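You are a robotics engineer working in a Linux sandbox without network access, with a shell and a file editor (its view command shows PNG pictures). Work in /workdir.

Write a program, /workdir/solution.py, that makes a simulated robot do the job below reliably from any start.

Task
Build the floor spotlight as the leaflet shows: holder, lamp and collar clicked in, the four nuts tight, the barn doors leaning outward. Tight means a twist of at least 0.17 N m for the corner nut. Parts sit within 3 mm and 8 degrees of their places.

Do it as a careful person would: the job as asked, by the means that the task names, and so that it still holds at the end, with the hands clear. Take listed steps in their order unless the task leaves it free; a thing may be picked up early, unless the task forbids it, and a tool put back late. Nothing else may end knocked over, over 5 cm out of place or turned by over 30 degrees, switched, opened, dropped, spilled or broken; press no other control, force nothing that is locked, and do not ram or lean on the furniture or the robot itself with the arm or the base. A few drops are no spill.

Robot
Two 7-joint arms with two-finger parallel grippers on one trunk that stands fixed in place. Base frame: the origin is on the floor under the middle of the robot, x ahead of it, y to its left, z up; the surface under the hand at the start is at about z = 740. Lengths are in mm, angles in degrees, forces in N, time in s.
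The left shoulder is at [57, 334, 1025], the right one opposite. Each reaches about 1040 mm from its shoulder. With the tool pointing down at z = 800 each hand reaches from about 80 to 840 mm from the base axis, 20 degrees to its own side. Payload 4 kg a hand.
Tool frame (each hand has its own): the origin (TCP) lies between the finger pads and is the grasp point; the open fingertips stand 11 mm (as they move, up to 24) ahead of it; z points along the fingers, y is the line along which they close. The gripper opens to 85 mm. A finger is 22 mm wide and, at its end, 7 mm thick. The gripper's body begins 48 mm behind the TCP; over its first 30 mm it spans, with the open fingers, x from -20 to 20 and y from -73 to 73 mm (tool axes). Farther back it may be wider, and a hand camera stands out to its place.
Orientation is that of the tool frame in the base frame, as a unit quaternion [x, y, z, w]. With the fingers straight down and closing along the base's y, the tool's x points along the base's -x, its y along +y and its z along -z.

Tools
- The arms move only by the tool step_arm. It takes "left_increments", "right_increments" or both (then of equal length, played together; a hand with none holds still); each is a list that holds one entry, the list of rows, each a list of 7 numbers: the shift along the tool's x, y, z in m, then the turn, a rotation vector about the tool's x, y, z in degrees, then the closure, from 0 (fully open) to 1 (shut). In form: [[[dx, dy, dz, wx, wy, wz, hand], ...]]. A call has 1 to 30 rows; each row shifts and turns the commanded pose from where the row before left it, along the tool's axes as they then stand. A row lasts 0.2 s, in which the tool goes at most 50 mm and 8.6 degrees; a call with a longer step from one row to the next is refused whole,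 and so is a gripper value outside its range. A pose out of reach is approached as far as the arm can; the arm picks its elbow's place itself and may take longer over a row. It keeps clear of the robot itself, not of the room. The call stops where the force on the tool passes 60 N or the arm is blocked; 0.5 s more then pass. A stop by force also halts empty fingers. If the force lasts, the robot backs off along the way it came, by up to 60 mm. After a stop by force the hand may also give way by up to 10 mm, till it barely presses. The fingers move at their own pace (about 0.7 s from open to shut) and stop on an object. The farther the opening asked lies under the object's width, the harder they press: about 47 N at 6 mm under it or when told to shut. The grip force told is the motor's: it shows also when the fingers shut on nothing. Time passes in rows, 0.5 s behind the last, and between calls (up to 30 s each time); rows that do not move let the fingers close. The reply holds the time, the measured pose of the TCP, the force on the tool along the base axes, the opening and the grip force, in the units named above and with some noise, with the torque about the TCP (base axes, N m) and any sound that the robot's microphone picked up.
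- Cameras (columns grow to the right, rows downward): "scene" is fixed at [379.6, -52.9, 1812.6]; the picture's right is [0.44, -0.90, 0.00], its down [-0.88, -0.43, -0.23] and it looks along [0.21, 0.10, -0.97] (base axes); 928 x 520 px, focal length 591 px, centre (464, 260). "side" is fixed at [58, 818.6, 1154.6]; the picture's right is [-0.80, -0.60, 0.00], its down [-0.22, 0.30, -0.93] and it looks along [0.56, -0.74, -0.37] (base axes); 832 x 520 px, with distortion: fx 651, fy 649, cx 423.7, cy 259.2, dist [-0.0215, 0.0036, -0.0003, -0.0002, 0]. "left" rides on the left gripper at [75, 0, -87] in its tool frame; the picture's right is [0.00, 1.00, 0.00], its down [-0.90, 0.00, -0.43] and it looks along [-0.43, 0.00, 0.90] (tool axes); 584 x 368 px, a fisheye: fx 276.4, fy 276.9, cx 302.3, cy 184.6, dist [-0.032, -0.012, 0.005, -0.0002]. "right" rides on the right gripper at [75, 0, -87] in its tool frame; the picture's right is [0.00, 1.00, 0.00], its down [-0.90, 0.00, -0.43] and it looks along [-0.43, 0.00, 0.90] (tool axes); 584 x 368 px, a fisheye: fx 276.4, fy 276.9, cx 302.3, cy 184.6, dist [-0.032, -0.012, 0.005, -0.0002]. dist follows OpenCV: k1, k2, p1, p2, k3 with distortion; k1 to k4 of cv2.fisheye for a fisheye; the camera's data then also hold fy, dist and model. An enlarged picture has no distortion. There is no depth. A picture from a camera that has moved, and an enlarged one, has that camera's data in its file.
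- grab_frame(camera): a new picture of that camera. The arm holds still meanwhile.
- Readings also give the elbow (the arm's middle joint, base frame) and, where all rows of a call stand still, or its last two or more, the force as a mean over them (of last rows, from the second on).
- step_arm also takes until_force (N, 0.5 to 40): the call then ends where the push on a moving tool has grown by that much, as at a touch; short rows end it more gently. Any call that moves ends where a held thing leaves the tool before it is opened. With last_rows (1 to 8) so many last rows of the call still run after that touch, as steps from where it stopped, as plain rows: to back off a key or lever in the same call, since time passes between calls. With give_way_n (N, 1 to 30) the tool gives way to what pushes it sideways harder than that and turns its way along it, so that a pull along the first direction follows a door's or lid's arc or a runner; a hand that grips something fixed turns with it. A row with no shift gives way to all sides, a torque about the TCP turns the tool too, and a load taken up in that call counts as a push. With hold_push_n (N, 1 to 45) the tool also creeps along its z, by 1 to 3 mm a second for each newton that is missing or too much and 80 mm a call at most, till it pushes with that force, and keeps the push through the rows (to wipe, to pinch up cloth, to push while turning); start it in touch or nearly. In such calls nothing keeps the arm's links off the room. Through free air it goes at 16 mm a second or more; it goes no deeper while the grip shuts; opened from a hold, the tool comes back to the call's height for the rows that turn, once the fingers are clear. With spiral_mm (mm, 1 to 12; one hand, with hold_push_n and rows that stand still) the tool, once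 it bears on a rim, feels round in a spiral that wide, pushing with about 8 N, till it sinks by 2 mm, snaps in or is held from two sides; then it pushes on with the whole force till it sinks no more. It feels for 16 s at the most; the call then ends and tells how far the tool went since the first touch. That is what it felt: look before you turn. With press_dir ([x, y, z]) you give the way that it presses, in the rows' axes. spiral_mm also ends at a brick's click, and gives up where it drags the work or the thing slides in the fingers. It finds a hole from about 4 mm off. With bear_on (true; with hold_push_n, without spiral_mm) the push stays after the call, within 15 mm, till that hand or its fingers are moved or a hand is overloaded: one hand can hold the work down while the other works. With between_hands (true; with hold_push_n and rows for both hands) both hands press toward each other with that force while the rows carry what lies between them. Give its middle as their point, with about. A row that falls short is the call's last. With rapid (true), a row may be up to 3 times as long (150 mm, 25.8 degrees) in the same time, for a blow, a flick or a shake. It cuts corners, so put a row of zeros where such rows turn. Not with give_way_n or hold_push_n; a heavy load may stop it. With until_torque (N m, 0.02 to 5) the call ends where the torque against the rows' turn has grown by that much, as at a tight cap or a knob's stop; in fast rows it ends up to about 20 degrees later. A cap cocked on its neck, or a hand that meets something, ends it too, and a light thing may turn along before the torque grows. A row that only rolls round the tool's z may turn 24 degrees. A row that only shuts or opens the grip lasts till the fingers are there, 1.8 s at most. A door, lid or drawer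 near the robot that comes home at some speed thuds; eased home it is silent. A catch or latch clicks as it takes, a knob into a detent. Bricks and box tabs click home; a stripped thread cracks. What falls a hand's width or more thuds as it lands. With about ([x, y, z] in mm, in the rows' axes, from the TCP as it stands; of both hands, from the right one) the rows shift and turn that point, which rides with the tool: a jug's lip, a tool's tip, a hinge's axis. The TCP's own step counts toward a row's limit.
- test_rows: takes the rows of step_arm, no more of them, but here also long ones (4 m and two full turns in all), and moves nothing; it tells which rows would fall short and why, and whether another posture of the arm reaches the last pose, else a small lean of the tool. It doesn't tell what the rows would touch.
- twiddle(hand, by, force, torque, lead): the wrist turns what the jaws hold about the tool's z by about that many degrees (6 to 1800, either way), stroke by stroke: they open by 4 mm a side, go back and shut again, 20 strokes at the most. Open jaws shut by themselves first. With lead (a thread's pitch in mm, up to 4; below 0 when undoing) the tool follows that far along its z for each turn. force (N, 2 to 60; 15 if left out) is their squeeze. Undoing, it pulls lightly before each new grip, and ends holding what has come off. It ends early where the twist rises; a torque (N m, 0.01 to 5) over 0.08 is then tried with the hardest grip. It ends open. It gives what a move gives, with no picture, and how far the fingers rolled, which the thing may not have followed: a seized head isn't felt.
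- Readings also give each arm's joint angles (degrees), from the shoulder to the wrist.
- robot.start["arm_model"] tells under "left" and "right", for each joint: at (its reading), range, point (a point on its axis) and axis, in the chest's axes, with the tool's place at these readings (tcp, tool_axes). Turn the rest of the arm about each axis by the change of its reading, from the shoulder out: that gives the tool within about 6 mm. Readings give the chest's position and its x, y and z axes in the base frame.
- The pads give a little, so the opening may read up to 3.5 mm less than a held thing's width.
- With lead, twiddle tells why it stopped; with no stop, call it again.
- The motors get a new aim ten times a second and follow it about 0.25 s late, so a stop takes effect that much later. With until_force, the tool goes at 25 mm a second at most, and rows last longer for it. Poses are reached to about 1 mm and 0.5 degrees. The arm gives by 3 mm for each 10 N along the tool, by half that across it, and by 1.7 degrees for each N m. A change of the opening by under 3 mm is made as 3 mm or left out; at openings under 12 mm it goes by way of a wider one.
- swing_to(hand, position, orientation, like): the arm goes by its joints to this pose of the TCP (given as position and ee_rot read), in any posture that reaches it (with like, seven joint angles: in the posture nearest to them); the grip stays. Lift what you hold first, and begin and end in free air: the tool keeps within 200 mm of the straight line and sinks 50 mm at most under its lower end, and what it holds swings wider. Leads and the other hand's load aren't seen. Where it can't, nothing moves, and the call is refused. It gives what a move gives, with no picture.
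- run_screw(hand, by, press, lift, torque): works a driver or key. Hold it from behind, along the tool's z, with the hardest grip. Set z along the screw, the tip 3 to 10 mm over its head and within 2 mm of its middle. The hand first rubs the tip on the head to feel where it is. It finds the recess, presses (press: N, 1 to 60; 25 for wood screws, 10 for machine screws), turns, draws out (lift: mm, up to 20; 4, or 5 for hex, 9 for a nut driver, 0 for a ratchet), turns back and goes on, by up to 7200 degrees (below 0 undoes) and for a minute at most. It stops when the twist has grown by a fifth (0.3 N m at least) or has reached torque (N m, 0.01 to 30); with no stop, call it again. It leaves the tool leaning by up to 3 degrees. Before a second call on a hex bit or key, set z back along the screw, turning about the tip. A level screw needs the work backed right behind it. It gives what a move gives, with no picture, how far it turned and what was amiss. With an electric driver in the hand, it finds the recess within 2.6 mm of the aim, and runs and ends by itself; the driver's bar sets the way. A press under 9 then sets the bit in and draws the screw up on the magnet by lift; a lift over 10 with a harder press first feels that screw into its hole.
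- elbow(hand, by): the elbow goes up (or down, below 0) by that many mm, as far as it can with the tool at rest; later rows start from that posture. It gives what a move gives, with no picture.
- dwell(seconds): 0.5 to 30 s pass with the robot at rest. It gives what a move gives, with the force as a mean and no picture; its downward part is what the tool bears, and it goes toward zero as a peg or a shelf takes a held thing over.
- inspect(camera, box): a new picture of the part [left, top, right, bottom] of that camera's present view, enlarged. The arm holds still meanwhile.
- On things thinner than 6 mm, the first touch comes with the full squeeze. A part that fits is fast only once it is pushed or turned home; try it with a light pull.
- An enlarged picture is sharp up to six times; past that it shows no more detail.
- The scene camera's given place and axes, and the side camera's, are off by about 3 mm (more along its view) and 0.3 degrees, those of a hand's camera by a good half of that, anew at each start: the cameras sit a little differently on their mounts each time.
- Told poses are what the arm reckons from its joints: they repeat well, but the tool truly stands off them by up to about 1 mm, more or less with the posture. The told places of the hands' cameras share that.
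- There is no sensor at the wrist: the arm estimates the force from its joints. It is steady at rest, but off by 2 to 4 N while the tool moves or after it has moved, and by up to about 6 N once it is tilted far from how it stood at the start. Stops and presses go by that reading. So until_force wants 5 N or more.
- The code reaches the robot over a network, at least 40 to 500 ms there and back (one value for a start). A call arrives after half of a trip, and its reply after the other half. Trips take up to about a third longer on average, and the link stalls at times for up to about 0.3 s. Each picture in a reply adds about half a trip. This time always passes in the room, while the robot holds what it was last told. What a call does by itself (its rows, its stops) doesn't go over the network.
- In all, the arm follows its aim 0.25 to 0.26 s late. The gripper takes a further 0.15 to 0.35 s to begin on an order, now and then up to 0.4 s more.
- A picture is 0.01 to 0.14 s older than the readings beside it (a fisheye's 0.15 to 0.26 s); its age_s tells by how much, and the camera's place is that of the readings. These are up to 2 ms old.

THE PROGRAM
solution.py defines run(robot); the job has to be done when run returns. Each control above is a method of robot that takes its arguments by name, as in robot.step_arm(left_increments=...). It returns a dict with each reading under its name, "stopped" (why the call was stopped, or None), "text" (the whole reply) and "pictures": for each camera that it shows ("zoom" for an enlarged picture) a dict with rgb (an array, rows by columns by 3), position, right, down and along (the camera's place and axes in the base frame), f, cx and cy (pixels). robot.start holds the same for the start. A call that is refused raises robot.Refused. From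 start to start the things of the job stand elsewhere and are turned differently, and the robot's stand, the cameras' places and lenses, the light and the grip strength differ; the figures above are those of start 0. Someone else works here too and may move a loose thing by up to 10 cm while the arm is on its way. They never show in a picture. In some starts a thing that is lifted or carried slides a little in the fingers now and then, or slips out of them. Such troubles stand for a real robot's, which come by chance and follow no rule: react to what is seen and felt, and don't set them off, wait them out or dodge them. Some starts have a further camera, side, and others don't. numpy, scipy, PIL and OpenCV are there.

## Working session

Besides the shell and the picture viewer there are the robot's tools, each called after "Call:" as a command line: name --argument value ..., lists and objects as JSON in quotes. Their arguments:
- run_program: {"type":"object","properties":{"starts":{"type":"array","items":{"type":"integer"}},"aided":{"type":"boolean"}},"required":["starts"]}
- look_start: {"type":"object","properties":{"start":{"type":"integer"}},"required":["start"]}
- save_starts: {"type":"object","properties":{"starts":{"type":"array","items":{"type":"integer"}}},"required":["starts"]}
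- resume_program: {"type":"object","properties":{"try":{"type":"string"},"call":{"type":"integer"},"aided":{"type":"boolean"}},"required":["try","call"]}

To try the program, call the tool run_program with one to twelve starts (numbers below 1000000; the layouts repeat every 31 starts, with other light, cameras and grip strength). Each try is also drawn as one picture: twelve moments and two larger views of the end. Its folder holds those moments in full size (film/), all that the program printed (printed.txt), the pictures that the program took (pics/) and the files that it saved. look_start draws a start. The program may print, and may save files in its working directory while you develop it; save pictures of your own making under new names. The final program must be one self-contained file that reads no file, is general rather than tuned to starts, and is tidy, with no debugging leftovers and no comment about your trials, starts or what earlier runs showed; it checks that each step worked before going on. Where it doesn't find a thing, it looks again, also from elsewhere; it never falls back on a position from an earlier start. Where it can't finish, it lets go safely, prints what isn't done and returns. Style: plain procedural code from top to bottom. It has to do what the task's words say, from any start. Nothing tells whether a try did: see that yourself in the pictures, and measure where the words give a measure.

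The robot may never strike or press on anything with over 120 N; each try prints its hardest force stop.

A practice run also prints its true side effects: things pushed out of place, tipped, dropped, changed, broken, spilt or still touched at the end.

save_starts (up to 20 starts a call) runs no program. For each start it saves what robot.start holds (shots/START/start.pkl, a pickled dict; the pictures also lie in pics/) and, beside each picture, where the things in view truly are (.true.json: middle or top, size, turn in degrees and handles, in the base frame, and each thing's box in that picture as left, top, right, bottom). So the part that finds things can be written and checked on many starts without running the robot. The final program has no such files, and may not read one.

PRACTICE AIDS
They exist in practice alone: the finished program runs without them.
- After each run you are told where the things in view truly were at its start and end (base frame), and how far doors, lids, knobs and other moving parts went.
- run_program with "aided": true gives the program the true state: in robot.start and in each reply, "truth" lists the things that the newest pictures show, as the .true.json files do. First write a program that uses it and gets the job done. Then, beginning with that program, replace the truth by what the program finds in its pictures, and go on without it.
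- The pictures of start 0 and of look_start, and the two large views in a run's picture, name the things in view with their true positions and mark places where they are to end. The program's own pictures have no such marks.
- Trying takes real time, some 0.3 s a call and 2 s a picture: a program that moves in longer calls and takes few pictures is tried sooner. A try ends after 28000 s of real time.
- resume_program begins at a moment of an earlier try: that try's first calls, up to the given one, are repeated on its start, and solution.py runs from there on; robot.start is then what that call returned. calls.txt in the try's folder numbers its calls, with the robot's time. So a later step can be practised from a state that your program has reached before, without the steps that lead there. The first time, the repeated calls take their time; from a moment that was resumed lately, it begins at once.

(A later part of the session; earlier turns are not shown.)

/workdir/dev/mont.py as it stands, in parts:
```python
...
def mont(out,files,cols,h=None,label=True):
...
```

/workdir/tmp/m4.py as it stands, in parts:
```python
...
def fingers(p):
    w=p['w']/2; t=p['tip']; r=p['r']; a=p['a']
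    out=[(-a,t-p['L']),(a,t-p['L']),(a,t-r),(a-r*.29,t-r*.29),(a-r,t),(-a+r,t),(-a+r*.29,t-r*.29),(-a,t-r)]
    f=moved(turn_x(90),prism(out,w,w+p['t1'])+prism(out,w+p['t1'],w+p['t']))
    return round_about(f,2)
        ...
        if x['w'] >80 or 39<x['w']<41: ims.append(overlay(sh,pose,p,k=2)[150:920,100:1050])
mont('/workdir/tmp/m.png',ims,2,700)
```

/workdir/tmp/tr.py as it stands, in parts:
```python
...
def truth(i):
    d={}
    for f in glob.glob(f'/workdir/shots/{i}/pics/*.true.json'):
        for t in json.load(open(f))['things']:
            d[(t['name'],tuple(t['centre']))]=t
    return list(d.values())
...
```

Call:
run_program --starts '[12,13,14,15,16,17,18,19,20,21]' --aided true

```text
start 12: the program ran to its end; ended at 31 s after 29 calls; force stops 0; side effects: none; picture: runs/011_start12/film.png
truly, at the start (base frame, mm): spotlight chassis middle [620.0, 108.0, 806.0], turned -17.0 degrees; reflector middle [400.0, 559.0, 755.0], turned -122.0 degrees; spill ring middle [504.0, 545.0, 750.0], turned 128.0 degrees; louvred panel middle [421.0, 280.0, 786.0], turned -88.0 degrees; plain panel middle [463.0, 282.0, 786.0], turned -88.0 degrees; louvred panel middle [505.0, 283.0, 786.0], turned -88.0 degrees; plain panel middle [547.0, 285.0, 786.0], turned -88.0 degrees; lens mount middle [622.0, -88.0, 755.0], turned -88.0 degrees; stepped lens middle [482.0, -105.0, 749.0], turned -28.0 degrees; amber filter middle [780.0, -265.0, 752.0], turned -17.0 degrees; barn door leaf middle [367.0, 320.0, 746.0], turned 90.0 degrees; barn door leaf middle [393.0, 41.0, 744.0], turned -64.0 degrees; barn door leaf middle [516.0, 449.0, 751.0], turned -84.0 degrees; barn door leaf middle [681.0, 447.0, 744.0], turned 68.0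 degrees; lamp holder middle [599.0, 257.0, 752.0], turned -138.0 degrees; lamp capsule middle [469.0, 172.0, 747.0], turned -147.0 degrees
truly, at the end (base frame, mm): spotlight chassis middle [620.0, 108.0, 806.0], turned -17.0 degrees; reflector middle [400.0, 559.0, 755.0], turned -122.0 degrees; spill ring middle [504.0, 545.0, 750.0], turned 128.0 degrees; louvred panel middle [421.0, 280.0, 786.0], turned -88.0 degrees; plain panel middle [463.0, 282.0, 786.0], turned -88.0 degrees; louvred panel middle [505.0, 283.0, 786.0], turned -88.0 degrees; plain panel middle [547.0, 285.0, 786.0], turned -88.0 degrees; lens mount middle [622.0, -88.0, 755.0], turned -88.0 degrees; stepped lens middle [482.0, -105.0, 749.0], turned -28.0 degrees; amber filter middle [780.0, -265.0, 752.0], turned -17.0 degrees; barn door leaf middle [367.0, 320.0, 746.0], turned 90.0 degrees; barn door leaf middle [393.0, 41.0, 744.0], turned -64.0 degrees; barn door leaf middle [516.0, 449.0, 751.0], turned -84.0 degrees; barn door leaf middle [681.0, 447.0, 744.0], turned 68.0 degrees; lamp holder middle [599.0, 257.0, 752.0], turned -138.0 degrees; lamp capsule middle [469.0, 172.0, 747.0], turned -147.0 degrees
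[ 0.5  0.1 -0.6] 17.6
[-0.7  1.1  0. ] 36.8

start 13: the program ran to its end; ended at 25 s after 27 calls; force stops 0; side effects: none; picture: runs/011_start13/film.png
truly, at the start (base frame, mm): spotlight chassis middle [591.0, 249.0, 806.0], turned 91.0 degrees; reflector middle [613.0, 532.0, 755.0], turned -83.0 degrees; spill ring middle [764.0, 445.0, 750.0], turned -85.0 degrees; louvred panel middle [478.0, 411.0, 786.0], turned -77.0 degrees; plain panel middle [519.0, 420.0, 786.0], turned -77.0 degrees; louvred panel middle [560.0, 429.0, 786.0], turned -77.0 degrees; plain panel middle [601.0, 438.0, 786.0], turned -77.0 degrees; lens mount middle [813.0, 197.0, 747.0], turned 13.0 degrees; stepped lens middle [539.0, 74.0, 749.0], turned 159.0 degrees; amber filter middle [728.0, -21.0, 752.0], turned -39.0 degrees; barn door leaf middle [452.0, 706.0, 744.0], turned 50.0 degrees; barn door leaf middle [404.0, 441.0, 744.0], turned 101.0 degrees; barn door leaf middle [734.0, 628.0, 744.0], turned -94.0 degrees; barn door leaf middle [610.0, 711.0, 744.0], turned 117.0 degrees; lamp holder middle [383.0, 572.0, 752.0], turned 120.0 degrees; lamp capsule middle [464.0, 618.0, 747.0], turned 142.0 degrees
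truly, at the end (base frame, mm): spotlight chassis middle [591.0, 249.0, 806.0], turned 91.0 degrees; reflector middle [613.0, 532.0, 755.0], turned -83.0 degrees; spill ring middle [764.0, 445.0, 750.0], turned -85.0 degrees; louvred panel middle [478.0, 411.0, 786.0], turned -77.0 degrees; plain panel middle [519.0, 420.0, 786.0], turned -77.0 degrees; louvred panel middle [560.0, 429.0, 786.0], turned -77.0 degrees; plain panel middle [601.0, 438.0, 786.0], turned -77.0 degrees; lens mount middle [813.0, 197.0, 747.0], turned 13.0 degrees; stepped lens middle [539.0, 74.0, 749.0], turned 159.0 degrees; amber filter middle [728.0, -21.0, 752.0], turned -39.0 degrees; barn door leaf middle [452.0, 706.0, 744.0], turned 50.0 degrees; barn door leaf middle [404.0, 441.0, 744.0], turned 101.0 degrees; barn door leaf middle [734.0, 628.0, 744.0], turned -94.0 degrees; barn door leaf middle [610.0, 711.0, 744.0], turned 117.0 degrees; lamp holder middle [383.0, 572.0, 752.0], turned 120.0 degrees; lamp capsule middle [464.0, 618.0, 747.0], turned 142.0 degrees
[0.  0.7 0.1] 24.7
[ 0.5 -0.4 -0.3] 24.4

start 14: the program ran to its end; ended at 30 s after 29 calls; force stops 0; side effects: none; picture: runs/011_start14/film.png
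truly, at the start (base frame, mm): spotlight chassis middle [618.0, 6.0, 806.0], turned 14.0 degrees; reflector middle [707.0, 145.0, 755.0], turned -9.0 degrees; spill ring middle [647.0, 499.0, 750.0], turned -170.0 degrees; louvred panel middle [493.0, 214.0, 786.0], turned -86.0 degrees; plain panel middle [535.0, 217.0, 786.0], turned -86.0 degrees; louvred panel middle [577.0, 220.0, 786.0], turned -86.0 degrees; plain panel middle [619.0, 223.0, 786.0], turned -86.0 degrees; lens mount middle [709.0, -146.0, 755.0], turned -86.0 degrees; stepped lens middle [610.0, -392.0, 749.0], turned 94.0 degrees; amber filter middle [536.0, -310.0, 752.0], turned 45.0 degrees; barn door leaf middle [679.0, 351.0, 744.0], turned 68.0 degrees; barn door leaf middle [408.0, 341.0, 748.0], turned -140.0 degrees; barn door leaf middle [777.0, 419.0, 744.0], turned -70.0 degrees; barn door leaf middle [427.0, 233.0, 744.0], turned -5.0 degrees; lamp holder middle [461.0, -64.0, 752.0], turned -67.0 degrees; lamp capsule middle [746.0, 43.0, 747.0], turned -162.0 degrees
truly, at the end (base frame, mm): spotlight chassis middle [618.0, 6.0, 806.0], turned 14.0 degrees; reflector middle [707.0, 145.0, 755.0], turned -9.0 degrees; spill ring middle [647.0, 499.0, 750.0], turned -170.0 degrees; louvred panel middle [493.0, 214.0, 786.0], turned -86.0 degrees; plain panel middle [535.0, 217.0, 786.0], turned -86.0 degrees; louvred panel middle [577.0, 220.0, 786.0], turned -86.0 degrees; plain panel middle [619.0, 223.0, 786.0], turned -86.0 degrees; lens mount middle [709.0, -146.0, 755.0], turned -86.0 degrees; stepped lens middle [610.0, -392.0, 749.0], turned 94.0 degrees; amber filter middle [536.0, -310.0, 752.0], turned 45.0 degrees; barn door leaf middle [679.0, 351.0, 744.0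], turned 68.0 degrees; barn door leaf middle [408.0, 341.0, 748.0], turned -140.0 degrees; barn door leaf middle [777.0, 419.0, 744.0], turned -70.0 degrees; barn door leaf middle [427.0, 233.0, 744.0], turned -5.0 degrees; lamp holder middle [461.0, -64.0, 752.0], turned -67.0 degrees; lamp capsule middle [746.0, 43.0, 747.0], turned -162.0 degrees
[ 0.2 -0.3  0.2] 21.9
[-1.   0.3 -0.4] 14.9

start 15: the program ran to its end; ended at 35 s after 28 calls; force stops 0; side effects: none; picture: runs/011_start15/film.png
truly, at the start (base frame, mm): spotlight chassis middle [548.0, 36.0, 806.0], turned -84.0 degrees; reflector middle [674.0, 362.0, 755.0], turned 28.0 degrees; spill ring middle [380.0, 450.0, 750.0], turned 148.0 degrees; louvred panel middle [450.0, 228.0, 786.0], turned -90.0 degrees; plain panel middle [492.0, 228.0, 786.0], turned -90.0 degrees; louvred panel middle [534.0, 228.0, 786.0], turned -90.0 degrees; plain panel middle [576.0, 228.0, 786.0], turned -90.0 degrees; lens mount middle [595.0, -144.0, 755.0], turned -98.0 degrees; stepped lens middle [405.0, 5.0, 749.0], turned -171.0 degrees; amber filter middle [462.0, -269.0, 752.0], turned 95.0 degrees; barn door leaf middle [700.0, 538.0, 744.0], turned -20.0 degrees; barn door leaf middle [375.0, 91.0, 744.0], turned -91.0 degrees; barn door leaf middle [783.0, 355.0, 744.0], turned 144.0 degrees; barn door leaf middle [719.0, 67.0, 744.0], turned 63.0 degrees; lamp holder middle [549.0, 470.0, 752.0], turned 12.0 degrees; lamp capsule middle [587.0, 304.0, 747.0], turned -131.0 degrees
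truly, at the end (base frame, mm): spotlight chassis middle [548.0, 36.0, 806.0], turned -84.0 degrees; reflector middle [674.0, 362.0, 755.0], turned 28.0 degrees; spill ring middle [380.0, 450.0, 750.0], turned 148.0 degrees; louvred panel middle [450.0, 228.0, 786.0], turned -90.0 degrees; plain panel middle [492.0, 228.0, 786.0], turned -90.0 degrees; louvred panel middle [534.0, 228.0, 786.0], turned -90.0 degrees; plain panel middle [576.0, 228.0, 786.0], turned -90.0 degrees; lens mount middle [595.0, -144.0, 755.0], turned -98.0 degrees; stepped lens middle [405.0, 5.0, 749.0], turned -171.0 degrees; amber filter middle [462.0, -269.0, 752.0], turned 95.0 degrees; barn door leaf middle [700.0, 538.0, 744.0], turned -20.0 degrees; barn door leaf middle [375.0, 91.0, 744.0], turned -91.0 degrees; barn door leaf middle [783.0, 355.0, 744.0], turned 144.0 degrees; barn door leaf middle [719.0, 67.0, 744.0], turned 63.0 degrees; lamp holder middle [549.0, 470.0, 752.0], turned 12.0 degrees; lamp capsule middle [587.0, 304.0, 747.0], turned -131.0 degrees
[ 0.  -0.6  1.3] 19.3
[ 0.8 -0.7  0.6] 7.6

start 16: the program ran to its end; ended at 30 s after 27 calls; force stops 0; side effects: none; picture: runs/011_start16/film.png
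truly, at the start (base frame, mm): spotlight chassis middle [440.0, 472.0, 806.0], turned -51.0 degrees; reflector middle [210.0, 499.0, 755.0], turned -47.0 degrees; spill ring middle [149.0, 791.0, 750.0], turned -59.0 degrees; louvred panel middle [239.0, 547.0, 786.0], turned -51.0 degrees; plain panel middle [271.0, 574.0, 786.0], turned -51.0 degrees; louvred panel middle [304.0, 600.0, 786.0], turned -51.0 degrees; plain panel middle [337.0, 627.0, 786.0], turned -51.0 degrees; lens mount middle [802.0, 299.0, 747.0], turned 76.0 degrees; stepped lens middle [367.0, 333.0, 749.0], turned -108.0 degrees; amber filter middle [528.0, 350.0, 752.0], turned -54.0 degrees; barn door leaf middle [72.0, 709.0, 744.0], turned 54.0 degrees; barn door leaf middle [296.0, 459.0, 744.0], turned -47.0 degrees; barn door leaf middle [343.0, 901.0, 744.0], turned -103.0 degrees; barn door leaf middle [480.0, 628.0, 744.0], turned -6.0 degrees; lamp holder middle [300.0, 697.0, 752.0], turned -89.0 degrees; lamp capsule middle [381.0, 679.0, 747.0], turned 5.0 degrees
truly, at the end (base frame, mm): spotlight chassis middle [440.0, 472.0, 806.0], turned -51.0 degrees; reflector middle [210.0, 499.0, 755.0], turned -47.0 degrees; spill ring middle [149.0, 791.0, 750.0], turned -59.0 degrees; louvred panel middle [239.0, 547.0, 786.0], turned -51.0 degrees; plain panel middle [271.0, 574.0, 786.0], turned -51.0 degrees; louvred panel middle [304.0, 600.0, 786.0], turned -51.0 degrees; plain panel middle [337.0, 627.0, 786.0], turned -51.0 degrees; lens mount middle [802.0, 299.0, 747.0], turned 76.0 degrees; stepped lens middle [367.0, 333.0, 749.0], turned -108.0 degrees; amber filter middle [528.0, 350.0, 752.0], turned -54.0 degrees; barn door leaf middle [72.0, 709.0, 744.0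], turned 54.0 degrees; barn door leaf middle [296.0, 459.0, 744.0], turned -47.0 degrees; barn door leaf middle [343.0, 901.0, 744.0], turned -103.0 degrees; barn door leaf middle [480.0, 628.0, 744.0], turned -6.0 degrees; lamp holder middle [300.0, 697.0, 752.0], turned -89.0 degrees; lamp capsule middle [381.0, 679.0, 747.0], turned 5.0 degrees
[-0.4  0.1  0.4] 17.4
[ 0.  -0.4 -0.8] 26.4

start 17: the program ran to its end; ended at 24 s after 30 calls; force stops 0; side effects: none; picture: runs/011_start17/film.png
truly, at the start (base frame, mm): spotlight chassis middle [629.0, 180.0, 806.0], turned -78.0 degrees; reflector middle [621.0, 463.0, 755.0], turned 85.0 degrees; spill ring middle [619.0, 601.0, 750.0], turned -119.0 degrees; louvred panel middle [451.0, 297.0, 786.0], turned -77.0 degrees; plain panel middle [492.0, 307.0, 786.0], turned -77.0 degrees; louvred panel middle [533.0, 316.0, 786.0], turned -77.0 degrees; plain panel middle [574.0, 326.0, 786.0], turned -77.0 degrees; lens mount middle [667.0, -13.0, 753.0], turned 9.0 degrees; stepped lens middle [524.0, -62.0, 749.0], turned -96.0 degrees; amber filter middle [803.0, -159.0, 752.0], turned -22.0 degrees; barn door leaf middle [386.0, 313.0, 746.0], turned 25.0 degrees; barn door leaf middle [363.0, 533.0, 744.0], turned -113.0 degrees; barn door leaf middle [469.0, 424.0, 774.0], turned 103.0 degrees; barn door leaf middle [774.0, 505.0, 744.0], turned -151.0 degrees; lamp holder middle [739.0, 326.0, 752.0], turned -137.0 degrees; lamp capsule middle [744.0, 223.0, 747.0], turned 142.0 degrees
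truly, at the end (base frame, mm): spotlight chassis middle [629.0, 180.0, 806.0], turned -78.0 degrees; reflector middle [621.0, 463.0, 755.0], turned 85.0 degrees; spill ring middle [619.0, 601.0, 750.0], turned -119.0 degrees; louvred panel middle [451.0, 297.0, 786.0], turned -77.0 degrees; plain panel middle [492.0, 307.0, 786.0], turned -77.0 degrees; louvred panel middle [533.0, 316.0, 786.0], turned -77.0 degrees; plain panel middle [574.0, 326.0, 786.0], turned -77.0 degrees; lens mount middle [667.0, -13.0, 753.0], turned 9.0 degrees; stepped lens middle [524.0, -62.0, 749.0], turned -96.0 degrees; amber filter middle [803.0, -159.0, 752.0], turned -22.0 degrees; barn door leaf middle [386.0, 313.0, 746.0], turned 25.0 degrees; barn door leaf middle [363.0, 533.0, 744.0], turned -113.0 degrees; barn door leaf middle [469.0, 424.0, 774.0], turned 103.0 degrees; barn door leaf middle [774.0, 505.0, 744.0], turned -151.0 degrees; lamp holder middle [739.0, 326.0, 752.0], turned -137.0 degrees; lamp capsule middle [744.0, 223.0, 747.0], turned 142.0 degrees
[-0.3 -0.1  0.3] -19.0
[ 1.   0.  -1.1] 35.6

start 18: the program ran to its end; ended at 30 s after 28 calls; force stops 0; side effects: none; picture: runs/011_start18/film.png
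truly, at the start (base frame, mm): spotlight chassis middle [645.0, -25.0, 806.0], turned -102.0 degrees; reflector middle [788.0, 243.0, 755.0], turned 8.0 degrees; spill ring middle [966.0, 157.0, 750.0], turned -122.0 degrees; louvred panel middle [553.0, 159.0, 786.0], turned -95.0 degrees; plain panel middle [595.0, 155.0, 786.0], turned -95.0 degrees; louvred panel middle [636.0, 152.0, 786.0], turned -95.0 degrees; plain panel middle [678.0, 148.0, 786.0], turned -95.0 degrees; lens mount middle [731.0, -211.0, 755.0], turned 87.0 degrees; stepped lens middle [491.0, -56.0, 749.0], turned 86.0 degrees; amber filter middle [462.0, -389.0, 752.0], turned 171.0 degrees; barn door leaf middle [492.0, 126.0, 744.0], turned -172.0 degrees; barn door leaf middle [739.0, 409.0, 744.0], turned 66.0 degrees; barn door leaf middle [533.0, 373.0, 744.0], turned -35.0 degrees; barn door leaf middle [813.0, -10.0, 744.0], turned -77.0 degrees; lamp holder middle [896.0, 284.0, 752.0], turned 86.0 degrees; lamp capsule middle [462.0, 55.0, 747.0], turned 179.0 degrees
truly, at the end (base frame, mm): spotlight chassis middle [645.0, -25.0, 806.0], turned -102.0 degrees; reflector middle [788.0, 243.0, 755.0], turned 8.0 degrees; spill ring middle [966.0, 157.0, 750.0], turned -122.0 degrees; louvred panel middle [553.0, 159.0, 786.0], turned -95.0 degrees; plain panel middle [595.0, 155.0, 786.0], turned -95.0 degrees; louvred panel middle [636.0, 152.0, 786.0], turned -95.0 degrees; plain panel middle [678.0, 148.0, 786.0], turned -95.0 degrees; lens mount middle [731.0, -211.0, 755.0], turned 87.0 degrees; stepped lens middle [491.0, -56.0, 749.0], turned 86.0 degrees; amber filter middle [462.0, -389.0, 752.0], turned 171.0 degrees; barn door leaf middle [492.0, 126.0,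 744.0], turned -172.0 degrees; barn door leaf middle [739.0, 409.0, 744.0], turned 66.0 degrees; barn door leaf middle [533.0, 373.0, 744.0], turned -35.0 degrees; barn door leaf middle [813.0, -10.0, 744.0], turned -77.0 degrees; lamp holder middle [896.0, 284.0, 752.0], turned 86.0 degrees; lamp capsule middle [462.0, 55.0, 747.0], turned 179.0 degrees
[-0.7 -0.3  0.3] 20.6
[ 0.6  0.  -0.4] 27.3

start 19: the program ran to its end; ended at 40 s after 30 calls; force stops 0; side effects: none; picture: runs/011_start19/film.png
truly, at the start (base frame, mm): spotlight chassis middle [685.0, -76.0, 806.0], turned -91.0 degrees; reflector middle [737.0, 227.0, 755.0], turned -65.0 degrees; spill ring middle [628.0, 299.0, 750.0], turned 6.0 degrees; louvred panel middle [579.0, 117.0, 786.0], turned -91.0 degrees; plain panel middle [621.0, 116.0, 786.0], turned -91.0 degrees; louvred panel middle [663.0, 116.0, 786.0], turned -91.0 degrees; plain panel middle [705.0, 115.0, 786.0], turned -91.0 degrees; lens mount middle [701.0, -273.0, 754.0], turned 105.0 degrees; stepped lens middle [537.0, -191.0, 749.0], turned -112.0 degrees; amber filter middle [548.0, -455.0, 752.0], turned -118.0 degrees; barn door leaf middle [829.0, 201.0, 744.0], turned -124.0 degrees; barn door leaf middle [555.0, 7.0, 744.0], turned -20.0 degrees; barn door leaf middle [752.0, 317.0, 744.0], turned 28.0 degrees; barn door leaf middle [517.0, 162.0, 746.0], turned 121.0 degrees; lamp holder middle [813.0, -8.0, 752.0], turned 16.0 degrees; lamp capsule middle [940.0, 175.0, 747.0], turned -39.0 degrees
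truly, at the end (base frame, mm): spotlight chassis middle [685.0, -76.0, 806.0], turned -91.0 degrees; reflector middle [737.0, 227.0, 755.0], turned -65.0 degrees; spill ring middle [628.0, 299.0, 750.0], turned 6.0 degrees; louvred panel middle [579.0, 117.0, 786.0], turned -91.0 degrees; plain panel middle [621.0, 116.0, 786.0], turned -91.0 degrees; louvred panel middle [663.0, 116.0, 786.0], turned -91.0 degrees; plain panel middle [705.0, 115.0, 786.0], turned -91.0 degrees; lens mount middle [701.0, -273.0, 754.0], turned 105.0 degrees; stepped lens middle [537.0, -191.0, 749.0], turned -112.0 degrees; amber filter middle [548.0, -455.0, 752.0], turned -118.0 degrees; barn door leaf middle [829.0, 201.0, 744.0], turned -124.0 degrees; barn door leaf middle [555.0, 7.0, 744.0], turned -20.0 degrees; barn door leaf middle [752.0, 317.0, 744.0], turned 28.0 degrees; barn door leaf middle [517.0, 162.0, 746.0], turned 121.0 degrees; lamp holder middle [813.0, -8.0, 752.0], turned 16.0 degrees; lamp capsule middle [940.0, 175.0, 747.0], turned -39.0 degrees
[ 0.4 -0.5 -0.1] 31.2
[0.  0.1 0.1] -22.0

start 20: the program ran to its end; ended at 34 s after 30 calls; force stops 0; side effects: none; picture: runs/011_start20/film.png
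truly, at the start (base frame, mm): spotlight chassis middle [615.0, -92.0, 806.0], turned 152.0 degrees; reflector middle [844.0, 291.0, 755.0], turned 70.0 degrees; spill ring middle [632.0, 408.0, 750.0], turned -25.0 degrees; louvred panel middle [468.0, 122.0, 786.0], turned -98.0 degrees; plain panel middle [510.0, 116.0, 786.0], turned -98.0 degrees; louvred panel middle [551.0, 110.0, 786.0], turned -98.0 degrees; plain panel middle [593.0, 104.0, 786.0], turned -98.0 degrees; lens mount middle [532.0, -302.0, 753.0], turned 162.0 degrees; stepped lens middle [412.0, -68.0, 749.0], turned 120.0 degrees; amber filter middle [383.0, -165.0, 752.0], turned 78.0 degrees; barn door leaf middle [530.0, 355.0, 744.0], turned 25.0 degrees; barn door leaf middle [457.0, 18.0, 744.0], turned -39.0 degrees; barn door leaf middle [670.0, 88.0, 749.0], turned 105.0 degrees; barn door leaf middle [603.0, 179.0, 745.0], turned 156.0 degrees; lamp holder middle [679.0, 313.0, 752.0], turned -19.0 degrees; lamp capsule middle [776.0, 108.0, 747.0], turned -14.0 degrees
truly, at the end (base frame, mm): spotlight chassis middle [615.0, -92.0, 806.0], turned 152.0 degrees; reflector middle [844.0, 291.0, 755.0], turned 70.0 degrees; spill ring middle [632.0, 408.0, 750.0], turned -25.0 degrees; louvred panel middle [468.0, 122.0, 786.0], turned -98.0 degrees; plain panel middle [510.0, 116.0, 786.0], turned -98.0 degrees; louvred panel middle [551.0, 110.0, 786.0], turned -98.0 degrees; plain panel middle [593.0, 104.0, 786.0], turned -98.0 degrees; lens mount middle [532.0, -302.0, 753.0], turned 162.0 degrees; stepped lens middle [412.0, -68.0, 749.0], turned 120.0 degrees; amber filter middle [383.0, -165.0, 752.0], turned 78.0 degrees; barn door leaf middle [530.0, 355.0, 744.0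], turned 25.0 degrees; barn door leaf middle [457.0, 18.0, 744.0], turned -39.0 degrees; barn door leaf middle [670.0, 88.0, 749.0], turned 105.0 degrees; barn door leaf middle [603.0, 179.0, 745.0], turned 156.0 degrees; lamp holder middle [679.0, 313.0, 752.0], turned -19.0 degrees; lamp capsule middle [776.0, 108.0, 747.0], turned -14.0 degrees
[0.2 0.8 0.2] 37.7
[-0.6  0.3 -0.1] 3.5

start 21: the program ran to its end; ended at 28 s after 30 calls; force stops 0; side effects: none; picture: runs/011_start21/film.png
truly, at the start (base frame, mm): spotlight chassis middle [698.0, -89.0, 806.0], turned 179.0 degrees; reflector middle [634.0, 402.0, 755.0], turned -145.0 degrees; spill ring middle [672.0, 219.0, 750.0], turned 92.0 degrees; louvred panel middle [501.0, 95.0, 786.0], turned -92.0 degrees; plain panel middle [542.0, 93.0, 786.0], turned -92.0 degrees; louvred panel middle [584.0, 91.0, 786.0], turned -92.0 degrees; plain panel middle [626.0, 89.0, 786.0], turned -92.0 degrees; lens mount middle [724.0, -313.0, 753.0], turned 71.0 degrees; stepped lens middle [435.0, -280.0, 749.0], turned -25.0 degrees; amber filter middle [552.0, -125.0, 752.0], turned -171.0 degrees; barn door leaf middle [444.0, 119.0, 744.0], turned -8.0 degrees; barn door leaf middle [780.0, 130.0, 751.0], turned -155.0 degrees; barn door leaf middle [515.0, -16.0, 744.0], turned 81.0 degrees; barn door leaf middle [525.0, 336.0, 744.0], turned 81.0 degrees; lamp holder middle [877.0, 308.0, 752.0], turned 71.0 degrees; lamp capsule middle [817.0, 222.0, 747.0], turned -153.0 degrees
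truly, at the end (base frame, mm): spotlight chassis middle [698.0, -89.0, 806.0], turned 179.0 degrees; reflector middle [634.0, 402.0, 755.0], turned -145.0 degrees; spill ring middle [672.0, 219.0, 750.0], turned 92.0 degrees; louvred panel middle [501.0, 95.0, 786.0], turned -92.0 degrees; plain panel middle [542.0, 93.0, 786.0], turned -92.0 degrees; louvred panel middle [584.0, 91.0, 786.0], turned -92.0 degrees; plain panel middle [626.0, 89.0, 786.0], turned -92.0 degrees; lens mount middle [724.0, -313.0, 753.0], turned 71.0 degrees; stepped lens middle [435.0, -280.0, 749.0], turned -25.0 degrees; amber filter middle [552.0, -125.0, 752.0], turned -171.0 degrees; barn door leaf middle [444.0, 119.0, 744.0], turned -8.0 degrees; barn door leaf middle [780.0, 130.0, 751.0], turned -155.0 degrees; barn door leaf middle [515.0, -16.0, 744.0], turned 81.0 degrees; barn door leaf middle [525.0, 336.0, 744.0], turned 81.0 degrees; lamp holder middle [877.0, 308.0, 752.0], turned 71.0 degrees; lamp capsule middle [817.0, 222.0, 747.0], turned -153.0 degrees
[-0.5 -0.5  1.1] 30.2
[-1.5  0.2  0.6] -6.2
```

Call:
run_program --starts '[22,23,24,25,26,27,28,29,30]' --aided true

```text
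start 22: the program ran to its end; ended at 28 s after 29 calls; force stops 0; side effects: none; picture: runs/012_start22/film.png
truly, at the start (base frame, mm): spotlight chassis middle [663.0, -74.0, 806.0], turned -103.0 degrees; reflector middle [494.0, 180.0, 755.0], turned -56.0 degrees; spill ring middle [832.0, 268.0, 750.0], turned 87.0 degrees; louvred panel middle [576.0, 147.0, 786.0], turned -105.0 degrees; plain panel middle [616.0, 136.0, 786.0], turned -105.0 degrees; louvred panel middle [657.0, 125.0, 786.0], turned -105.0 degrees; plain panel middle [698.0, 115.0, 786.0], turned -105.0 degrees; lens mount middle [668.0, -267.0, 755.0], turned 128.0 degrees; stepped lens middle [472.0, -253.0, 749.0], turned -111.0 degrees; amber filter middle [787.0, -114.0, 752.0], turned 9.0 degrees; barn door leaf middle [777.0, 188.0, 744.0], turned -166.0 degrees; barn door leaf middle [710.0, 383.0, 744.0], turned 78.0 degrees; barn door leaf middle [817.0, 35.0, 744.0], turned 174.0 degrees; barn door leaf middle [641.0, 210.0, 751.0], turned 53.0 degrees; lamp holder middle [468.0, -37.0, 752.0], turned 175.0 degrees; lamp capsule middle [489.0, 7.0, 747.0], turned -137.0 degrees
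truly, at the end (base frame, mm): spotlight chassis middle [663.0, -74.0, 806.0], turned -103.0 degrees; reflector middle [494.0, 180.0, 755.0], turned -56.0 degrees; spill ring middle [832.0, 268.0, 750.0], turned 87.0 degrees; louvred panel middle [576.0, 147.0, 786.0], turned -105.0 degrees; plain panel middle [616.0, 136.0, 786.0], turned -105.0 degrees; louvred panel middle [657.0, 125.0, 786.0], turned -105.0 degrees; plain panel middle [698.0, 115.0, 786.0], turned -105.0 degrees; lens mount middle [668.0, -267.0, 755.0], turned 128.0 degrees; stepped lens middle [472.0, -253.0, 749.0], turned -111.0 degrees; amber filter middle [787.0, -114.0, 752.0], turned 9.0 degrees; barn door leaf middle [777.0, 188.0, 744.0], turned -166.0 degrees; barn door leaf middle [710.0, 383.0, 744.0], turned 78.0 degrees; barn door leaf middle [817.0, 35.0, 744.0], turned 174.0 degrees; barn door leaf middle [641.0, 210.0, 751.0], turned 53.0 degrees; lamp holder middle [468.0, -37.0, 752.0], turned 175.0 degrees; lamp capsule middle [489.0, 7.0, 747.0], turned -137.0 degrees
[ 1.2 -0.3 -0.1] 40.2
[-0.5 -0.5  0.1] -20.4

start 23: the program ran to its end; ended at 37 s after 30 calls; force stops 0; side effects: none; picture: runs/012_start23/film.png
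truly, at the start (base frame, mm): spotlight chassis middle [564.0, -5.0, 806.0], turned 58.0 degrees; reflector middle [865.0, 213.0, 755.0], turned 111.0 degrees; spill ring middle [549.0, 461.0, 750.0], turned -179.0 degrees; louvred panel middle [522.0, 166.0, 786.0], turned -98.0 degrees; plain panel middle [565.0, 164.0, 786.0], turned -98.0 degrees; louvred panel middle [607.0, 158.0, 786.0], turned -98.0 degrees; plain panel middle [648.0, 152.0, 786.0], turned -98.0 degrees; lens mount middle [692.0, -212.0, 754.0], turned 91.0 degrees; stepped lens middle [514.0, -465.0, 749.0], turned 65.0 degrees; amber filter middle [734.0, -99.0, 752.0], turned -168.0 degrees; barn door leaf middle [443.0, 61.0, 744.0], turned 79.0 degrees; barn door leaf middle [539.0, 234.0, 753.0], turned 161.0 degrees; barn door leaf middle [844.0, 387.0, 744.0], turned 150.0 degrees; barn door leaf middle [746.0, 86.0, 744.0], turned 91.0 degrees; lamp holder middle [454.0, 154.0, 752.0], turned 65.0 degrees; lamp capsule middle [717.0, 166.0, 748.0], turned 155.0 degrees
truly, at the end (base frame, mm): spotlight chassis middle [564.0, -5.0, 806.0], turned 58.0 degrees; reflector middle [865.0, 213.0, 755.0], turned 111.0 degrees; spill ring middle [549.0, 461.0, 750.0], turned -179.0 degrees; louvred panel middle [522.0, 166.0, 786.0], turned -98.0 degrees; plain panel middle [565.0, 164.0, 786.0], turned -98.0 degrees; louvred panel middle [607.0, 158.0, 786.0], turned -98.0 degrees; plain panel middle [648.0, 152.0, 786.0], turned -98.0 degrees; lens mount middle [692.0, -212.0, 754.0], turned 91.0 degrees; stepped lens middle [514.0, -465.0, 749.0], turned 65.0 degrees; amber filter middle [734.0, -99.0, 752.0], turned -168.0 degrees; barn door leaf middle [443.0, 61.0, 744.0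], turned 79.0 degrees; barn door leaf middle [539.0, 234.0, 753.0], turned 161.0 degrees; barn door leaf middle [844.0, 387.0, 744.0], turned 150.0 degrees; barn door leaf middle [746.0, 86.0, 744.0], turned 91.0 degrees; lamp holder middle [454.0, 154.0, 752.0], turned 65.0 degrees; lamp capsule middle [717.0, 166.0, 748.0], turned 155.0 degrees
[ 1.2  0.  -0.3] 28.3
[-0.6  0.   0.3] -7.7

start 24: the program ran to its end; ended at 29 s after 27 calls; force stops 0; side effects: none; picture: runs/012_start24/film.png
truly, at the start (base frame, mm): spotlight chassis middle [669.0, -45.0, 806.0], turned -100.0 degrees; reflector middle [559.0, 335.0, 755.0], turned 162.0 degrees; spill ring middle [755.0, 260.0, 750.0], turned -96.0 degrees; louvred panel middle [572.0, 130.0, 786.0], turned -99.0 degrees; plain panel middle [613.0, 124.0, 786.0], turned -99.0 degrees; louvred panel middle [655.0, 117.0, 786.0], turned -99.0 degrees; plain panel middle [696.0, 111.0, 786.0], turned -99.0 degrees; lens mount middle [687.0, -267.0, 755.0], turned -22.0 degrees; stepped lens middle [506.0, -23.0, 749.0], turned 93.0 degrees; amber filter middle [547.0, -484.0, 752.0], turned -100.0 degrees; barn door leaf middle [663.0, 294.0, 744.0], turned -139.0 degrees; barn door leaf middle [810.0, -44.0, 744.0], turned 16.0 degrees; barn door leaf middle [944.0, 257.0, 744.0], turned 175.0 degrees; barn door leaf middle [837.0, 366.0, 744.0], turned -72.0 degrees; lamp holder middle [735.0, 372.0, 752.0], turned -50.0 degrees; lamp capsule middle [511.0, 54.0, 747.0], turned 99.0 degrees
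truly, at the end (base frame, mm): spotlight chassis middle [669.0, -45.0, 806.0], turned -100.0 degrees; reflector middle [559.0, 335.0, 755.0], turned 162.0 degrees; spill ring middle [755.0, 260.0, 750.0], turned -96.0 degrees; louvred panel middle [572.0, 130.0, 786.0], turned -99.0 degrees; plain panel middle [613.0, 124.0, 786.0], turned -99.0 degrees; louvred panel middle [655.0, 117.0, 786.0], turned -99.0 degrees; plain panel middle [696.0, 111.0, 786.0], turned -99.0 degrees; lens mount middle [687.0, -267.0, 755.0], turned -22.0 degrees; stepped lens middle [506.0, -23.0, 749.0], turned 93.0 degrees; amber filter middle [547.0, -484.0, 752.0], turned -100.0 degrees; barn door leaf middle [663.0, 294.0, 744.0], turned -139.0 degrees; barn door leaf middle [810.0, -44.0, 744.0], turned 16.0 degrees; barn door leaf middle [944.0, 257.0, 744.0], turned 175.0 degrees; barn door leaf middle [837.0, 366.0, 744.0], turned -72.0 degrees; lamp holder middle [735.0, 372.0, 752.0], turned -50.0 degrees; lamp capsule middle [511.0, 54.0, 747.0], turned 99.0 degrees
[ 0.  -0.2 -0.7] 21.5
[0.1 0.1 0.4] 0.2

start 25: the program ran to its end; ended at 30 s after 30 calls; force stops 0; side effects: none; picture: runs/012_start25/film.png
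truly, at the start (base frame, mm): spotlight chassis middle [583.0, -38.0, 806.0], turned -165.0 degrees; reflector middle [647.0, 354.0, 755.0], turned -105.0 degrees; spill ring middle [806.0, 315.0, 750.0], turned -164.0 degrees; louvred panel middle [567.0, 145.0, 786.0], turned -96.0 degrees; plain panel middle [609.0, 141.0, 786.0], turned -96.0 degrees; louvred panel middle [651.0, 136.0, 786.0], turned -96.0 degrees; plain panel middle [692.0, 131.0, 786.0], turned -96.0 degrees; lens mount middle [745.0, -281.0, 754.0], turned -96.0 degrees; stepped lens middle [488.0, -450.0, 749.0], turned -161.0 degrees; amber filter middle [562.0, -305.0, 752.0], turned -84.0 degrees; barn door leaf middle [823.0, 40.0, 744.0], turned 10.0 degrees; barn door leaf middle [721.0, 463.0, 744.0], turned 168.0 degrees; barn door leaf middle [509.0, 180.0, 746.0], turned 55.0 degrees; barn door leaf middle [814.0, -63.0, 744.0], turned -92.0 degrees; lamp holder middle [611.0, 213.0, 752.0], turned 170.0 degrees; lamp capsule middle [851.0, 129.0, 747.0], turned -52.0 degrees
truly, at the end (base frame, mm): spotlight chassis middle [583.0, -38.0, 806.0], turned -165.0 degrees; reflector middle [647.0, 354.0, 755.0], turned -105.0 degrees; spill ring middle [806.0, 315.0, 750.0], turned -164.0 degrees; louvred panel middle [567.0, 145.0, 786.0], turned -96.0 degrees; plain panel middle [609.0, 141.0, 786.0], turned -96.0 degrees; louvred panel middle [651.0, 136.0, 786.0], turned -96.0 degrees; plain panel middle [692.0, 131.0, 786.0], turned -96.0 degrees; lens mount middle [745.0, -281.0, 754.0], turned -96.0 degrees; stepped lens middle [488.0, -450.0, 749.0], turned -161.0 degrees; amber filter middle [562.0, -305.0, 752.0], turned -84.0 degrees; barn door leaf middle [823.0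, 40.0, 744.0], turned 10.0 degrees; barn door leaf middle [721.0, 463.0, 744.0], turned 168.0 degrees; barn door leaf middle [509.0, 180.0, 746.0], turned 55.0 degrees; barn door leaf middle [814.0, -63.0, 744.0], turned -92.0 degrees; lamp holder middle [611.0, 213.0, 752.0], turned 170.0 degrees; lamp capsule middle [851.0, 129.0, 747.0], turned -52.0 degrees
[0.  0.  0.1] 35.3
[0.  0.  0.1] -8.9

start 26: the program ran to its end; ended at 30 s after 29 calls; force stops 0; side effects: none; picture: runs/012_start26/film.png
truly, at the start (base frame, mm): spotlight chassis middle [612.0, 143.0, 806.0], turned -129.0 degrees; reflector middle [689.0, 427.0, 755.0], turned 125.0 degrees; spill ring middle [834.0, 432.0, 750.0], turned -37.0 degrees; louvred panel middle [472.0, 306.0, 786.0], turned -86.0 degrees; plain panel middle [514.0, 309.0, 786.0], turned -86.0 degrees; louvred panel middle [555.0, 312.0, 786.0], turned -86.0 degrees; plain panel middle [597.0, 315.0, 786.0], turned -86.0 degrees; lens mount middle [694.0, -60.0, 755.0], turned -84.0 degrees; stepped lens middle [478.0, -38.0, 749.0], turned -93.0 degrees; amber filter middle [636.0, -334.0, 752.0], turned -40.0 degrees; barn door leaf middle [447.0, 157.0, 744.0], turned 59.0 degrees; barn door leaf middle [801.0, 535.0, 744.0], turned -30.0 degrees; barn door leaf middle [495.0, 570.0, 744.0], turned -154.0 degrees; barn door leaf middle [426.0, 210.0, 748.0], turned 5.0 degrees; lamp holder middle [749.0, 274.0, 752.0], turned -12.0 degrees; lamp capsule middle [647.0, 511.0, 747.0], turned 178.0 degrees
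truly, at the end (base frame, mm): spotlight chassis middle [612.0, 143.0, 806.0], turned -129.0 degrees; reflector middle [689.0, 427.0, 755.0], turned 125.0 degrees; spill ring middle [834.0, 432.0, 750.0], turned -37.0 degrees; louvred panel middle [472.0, 306.0, 786.0], turned -86.0 degrees; plain panel middle [514.0, 309.0, 786.0], turned -86.0 degrees; louvred panel middle [555.0, 312.0, 786.0], turned -86.0 degrees; plain panel middle [597.0, 315.0, 786.0], turned -86.0 degrees; lens mount middle [694.0, -60.0, 755.0], turned -84.0 degrees; stepped lens middle [478.0, -38.0, 749.0], turned -93.0 degrees; amber filter middle [636.0, -334.0, 752.0], turned -40.0 degrees; barn door leaf middle [447.0, 157.0, 744.0], turned 59.0 degrees; barn door leaf middle [801.0, 535.0, 744.0], turned -30.0 degrees; barn door leaf middle [495.0, 570.0, 744.0], turned -154.0 degrees; barn door leaf middle [426.0, 210.0, 748.0], turned 5.0 degrees; lamp holder middle [749.0, 274.0, 752.0], turned -12.0 degrees; lamp capsule middle [647.0, 511.0, 747.0], turned 178.0 degrees
[0.3 0.  0.6] 4.3
[ 0.8 -0.2 -0.1] 27.2

start 27: the program ran to its end; ended at 34 s after 28 calls; force stops 0; side effects: none; picture: runs/012_start27/film.png
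truly, at the start (base frame, mm): spotlight chassis middle [493.0, 207.0, 806.0], turned 113.0 degrees; reflector middle [318.0, 373.0, 755.0], turned -168.0 degrees; spill ring middle [341.0, 611.0, 750.0], turned -48.0 degrees; louvred panel middle [382.0, 340.0, 786.0], turned -76.0 degrees; plain panel middle [423.0, 350.0, 786.0], turned -76.0 degrees; louvred panel middle [464.0, 360.0, 786.0], turned -76.0 degrees; plain panel middle [504.0, 369.0, 786.0], turned -76.0 degrees; lens mount middle [643.0, 35.0, 755.0], turned -77.0 degrees; stepped lens middle [733.0, -89.0, 749.0], turned 58.0 degrees; amber filter middle [571.0, -220.0, 752.0], turned 5.0 degrees; barn door leaf middle [533.0, 447.0, 744.0], turned -138.0 degrees; barn door leaf middle [669.0, 539.0, 744.0], turned -36.0 degrees; barn door leaf middle [437.0, 652.0, 744.0], turned -95.0 degrees; barn door leaf middle [484.0, 524.0, 751.0], turned -103.0 degrees; lamp holder middle [325.0, 504.0, 752.0], turned 10.0 degrees; lamp capsule middle [609.0, 287.0, 747.0], turned 153.0 degrees
truly, at the end (base frame, mm): spotlight chassis middle [493.0, 207.0, 806.0], turned 113.0 degrees; reflector middle [318.0, 373.0, 755.0], turned -168.0 degrees; spill ring middle [341.0, 611.0, 750.0], turned -48.0 degrees; louvred panel middle [382.0, 340.0, 786.0], turned -76.0 degrees; plain panel middle [423.0, 350.0, 786.0], turned -76.0 degrees; louvred panel middle [464.0, 360.0, 786.0], turned -76.0 degrees; plain panel middle [504.0, 369.0, 786.0], turned -76.0 degrees; lens mount middle [643.0, 35.0, 755.0], turned -77.0 degrees; stepped lens middle [733.0, -89.0, 749.0], turned 58.0 degrees; amber filter middle [571.0, -220.0, 752.0], turned 5.0 degrees; barn door leaf middle [533.0, 447.0, 744.0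], turned -138.0 degrees; barn door leaf middle [669.0, 539.0, 744.0], turned -36.0 degrees; barn door leaf middle [437.0, 652.0, 744.0], turned -95.0 degrees; barn door leaf middle [484.0, 524.0, 751.0], turned -103.0 degrees; lamp holder middle [325.0, 504.0, 752.0], turned 10.0 degrees; lamp capsule middle [609.0, 287.0, 747.0], turned 153.0 degrees
[ 0.  -0.1  0.1] -17.4
[ 0.7 -0.8 -0.3] 27.9

start 28: the program ran to its end; ended at 27 s after 28 calls; force stops 0; side effects: none; picture: runs/012_start28/film.png
truly, at the start (base frame, mm): spotlight chassis middle [608.0, 38.0, 806.0], turned -97.0 degrees; reflector middle [550.0, 374.0, 755.0], turned 178.0 degrees; spill ring middle [749.0, 254.0, 750.0], turned 168.0 degrees; louvred panel middle [444.0, 199.0, 786.0], turned -96.0 degrees; plain panel middle [485.0, 195.0, 786.0], turned -96.0 degrees; louvred panel middle [527.0, 191.0, 786.0], turned -96.0 degrees; plain panel middle [569.0, 187.0, 786.0], turned -96.0 degrees; lens mount middle [629.0, -189.0, 755.0], turned -4.0 degrees; stepped lens middle [341.0, -419.0, 749.0], turned -72.0 degrees; amber filter middle [424.0, -328.0, 752.0], turned -140.0 degrees; barn door leaf middle [746.0, 421.0, 744.0], turned -2.0 degrees; barn door leaf middle [550.0, 486.0, 744.0], turned -155.0 degrees; barn door leaf middle [661.0, 296.0, 744.0], turned -82.0 degrees; barn door leaf middle [446.0, 412.0, 744.0], turned 0.0 degrees; lamp holder middle [811.0, 342.0, 752.0], turned -168.0 degrees; lamp capsule middle [675.0, 156.0, 747.0], turned -124.0 degrees
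truly, at the end (base frame, mm): spotlight chassis middle [608.0, 38.0, 806.0], turned -97.0 degrees; reflector middle [550.0, 374.0, 755.0], turned 178.0 degrees; spill ring middle [749.0, 254.0, 750.0], turned 168.0 degrees; louvred panel middle [444.0, 199.0, 786.0], turned -96.0 degrees; plain panel middle [485.0, 195.0, 786.0], turned -96.0 degrees; louvred panel middle [527.0, 191.0, 786.0], turned -96.0 degrees; plain panel middle [569.0, 187.0, 786.0], turned -96.0 degrees; lens mount middle [629.0, -189.0, 755.0], turned -4.0 degrees; stepped lens middle [341.0, -419.0, 749.0], turned -72.0 degrees; amber filter middle [424.0, -328.0, 752.0], turned -140.0 degrees; barn door leaf middle [746.0, 421.0, 744.0], turned -2.0 degrees; barn door leaf middle [550.0, 486.0, 744.0], turned -155.0 degrees; barn door leaf middle [661.0, 296.0, 744.0], turned -82.0 degrees; barn door leaf middle [446.0, 412.0, 744.0], turned 0.0 degrees; lamp holder middle [811.0, 342.0, 752.0], turned -168.0 degrees; lamp capsule middle [675.0, 156.0, 747.0], turned -124.0 degrees
[0.4 0.2 0.2] 24.9
[ 0.1 -0.1  0. ] 24.6

start 29: the program ran to its end; ended at 29 s after 30 calls; force stops 0; side effects: none; picture: runs/012_start29/film.png
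truly, at the start (base frame, mm): spotlight chassis middle [577.0, -114.0, 806.0], turned 179.0 degrees; reflector middle [818.0, 159.0, 755.0], turned -25.0 degrees; spill ring middle [855.0, 297.0, 750.0], turned 1.0 degrees; louvred panel middle [565.0, 54.0, 786.0], turned -98.0 degrees; plain panel middle [607.0, 48.0, 786.0], turned -98.0 degrees; louvred panel middle [648.0, 42.0, 786.0], turned -98.0 degrees; plain panel middle [690.0, 37.0, 786.0], turned -98.0 degrees; lens mount middle [744.0, -361.0, 755.0], turned 8.0 degrees; stepped lens middle [859.0, -474.0, 749.0], turned -72.0 degrees; amber filter middle [471.0, -358.0, 752.0], turned -42.0 degrees; barn door leaf middle [501.0, 225.0, 744.0], turned -126.0 degrees; barn door leaf middle [599.0, 312.0, 744.0], turned -127.0 degrees; barn door leaf middle [684.0, 341.0, 744.0], turned 177.0 degrees; barn door leaf middle [813.0, 78.0, 752.0], turned -170.0 degrees; lamp holder middle [741.0, -70.0, 752.0], turned 117.0 degrees; lamp capsule middle [783.0, -211.0, 747.0], turned 122.0 degrees
truly, at the end (base frame, mm): spotlight chassis middle [577.0, -114.0, 806.0], turned 179.0 degrees; reflector middle [818.0, 159.0, 755.0], turned -25.0 degrees; spill ring middle [855.0, 297.0, 750.0], turned 1.0 degrees; louvred panel middle [565.0, 54.0, 786.0], turned -98.0 degrees; plain panel middle [607.0, 48.0, 786.0], turned -98.0 degrees; louvred panel middle [648.0, 42.0, 786.0], turned -98.0 degrees; plain panel middle [690.0, 37.0, 786.0], turned -98.0 degrees; lens mount middle [744.0, -361.0, 755.0], turned 8.0 degrees; stepped lens middle [859.0, -474.0, 749.0], turned -72.0 degrees; amber filter middle [471.0, -358.0, 752.0], turned -42.0 degrees; barn door leaf middle [501.0, 225.0, 744.0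], turned -126.0 degrees; barn door leaf middle [599.0, 312.0, 744.0], turned -127.0 degrees; barn door leaf middle [684.0, 341.0, 744.0], turned 177.0 degrees; barn door leaf middle [813.0, 78.0, 752.0], turned -170.0 degrees; lamp holder middle [741.0, -70.0, 752.0], turned 117.0 degrees; lamp capsule middle [783.0, -211.0, 747.0], turned 122.0 degrees
[-0.7 -0.8  0.2] 37.6
[ 0.2 -0.7 -0.3] -22.7

start 30: the program ran to its end; ended at 27 s after 27 calls; force stops 0; side effects: none; picture: runs/012_start30/film.png
truly, at the start (base frame, mm): spotlight chassis middle [602.0, 266.0, 806.0], turned -164.0 degrees; reflector middle [746.0, 599.0, 755.0], turned 111.0 degrees; spill ring middle [612.0, 624.0, 750.0], turned 7.0 degrees; louvred panel middle [479.0, 387.0, 786.0], turned -78.0 degrees; plain panel middle [520.0, 396.0, 786.0], turned -78.0 degrees; louvred panel middle [561.0, 404.0, 786.0], turned -78.0 degrees; plain panel middle [602.0, 413.0, 786.0], turned -78.0 degrees; lens mount middle [601.0, -79.0, 747.0], turned 90.0 degrees; stepped lens middle [519.0, 123.0, 749.0], turned 102.0 degrees; amber filter middle [802.0, -129.0, 752.0], turned 0.0 degrees; barn door leaf middle [447.0, 227.0, 744.0], turned -104.0 degrees; barn door leaf middle [670.0, 733.0, 744.0], turned 10.0 degrees; barn door leaf middle [743.0, 356.0, 744.0], turned -25.0 degrees; barn door leaf middle [411.0, 423.0, 744.0], turned -169.0 degrees; lamp holder middle [658.0, 429.0, 752.0], turned 6.0 degrees; lamp capsule middle [516.0, 627.0, 747.0], turned 71.0 degrees
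truly, at the end (base frame, mm): spotlight chassis middle [602.0, 266.0, 806.0], turned -164.0 degrees; reflector middle [746.0, 599.0, 755.0], turned 111.0 degrees; spill ring middle [612.0, 624.0, 750.0], turned 7.0 degrees; louvred panel middle [479.0, 387.0, 786.0], turned -78.0 degrees; plain panel middle [520.0, 396.0, 786.0], turned -78.0 degrees; louvred panel middle [561.0, 404.0, 786.0], turned -78.0 degrees; plain panel middle [602.0, 413.0, 786.0], turned -78.0 degrees; lens mount middle [601.0, -79.0, 747.0], turned 90.0 degrees; stepped lens middle [519.0, 123.0, 749.0], turned 102.0 degrees; amber filter middle [802.0, -129.0, 752.0], turned 0.0 degrees; barn door leaf middle [447.0, 227.0, 744.0], turned -104.0 degrees; barn door leaf middle [670.0, 733.0, 744.0], turned 10.0 degrees; barn door leaf middle [743.0, 356.0, 744.0], turned -25.0 degrees; barn door leaf middle [411.0, 423.0, 744.0], turned -169.0 degrees; lamp holder middle [658.0, 429.0, 752.0], turned 6.0 degrees; lamp capsule middle [516.0, 627.0, 747.0], turned 71.0 degrees
[-0.3  0.2 -0.5] 25.7
[ 1.4 -0.3  0.5] 33.1
```

```bash
cd /workdir
cat > tmp/sv.py <<'E'
import glob,json,cv2,pickle,numpy as np
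def rundir(i): return glob.glob(f'/workdir/runs/01[012]_start{i}')[0]
def load(f):
    d=json.load(open(f[:-4]+'.json')); d['rgb']=cv2.imread(f)[...,::-1].copy(); return d
def survey_data(i):
    r=rundir(i); fs=sorted(glob.glob(r+'/pics/*.png')); k=max(j for j,f in enumerate(fs) if f.endswith('_scene.png'))
    return fs[k],fs[k+1:k+10],fs[k+10:],pickle.load(open(r+'/truth.pkl','rb'))
E
python3 - <<'E'
import sys; sys.path[:0]=['tmp','dev']
from sv import *; from mont import mont
ims=[]
for i in range(31):
    s,t,z,tr=survey_data(i)
    for f,th in zip(z,[t for t in tr if t['name'] in ('barn door leaf','lens mount','lamp capsule') and t['tilt'] not in (0,114,90)]):
        if th['name']=='lens mount' and i not in (5,21): continue
        im=cv2.imread(f); k=180 if th['name']!='lens mount' else 260
        im=cv2.resize(im[260-k:260+k,464-k:464+k],(280,280),interpolation=cv2.INTER_AREA); cv2.putText(im,f"{i} t{th['tilt']} z{th['centre'][2]:.0f}",(3,16),0,.55,(255,0,255),2); ims.append(im)
print(len(ims)); mont('tmp/m.png',ims,7)
E
```

```text
29
```

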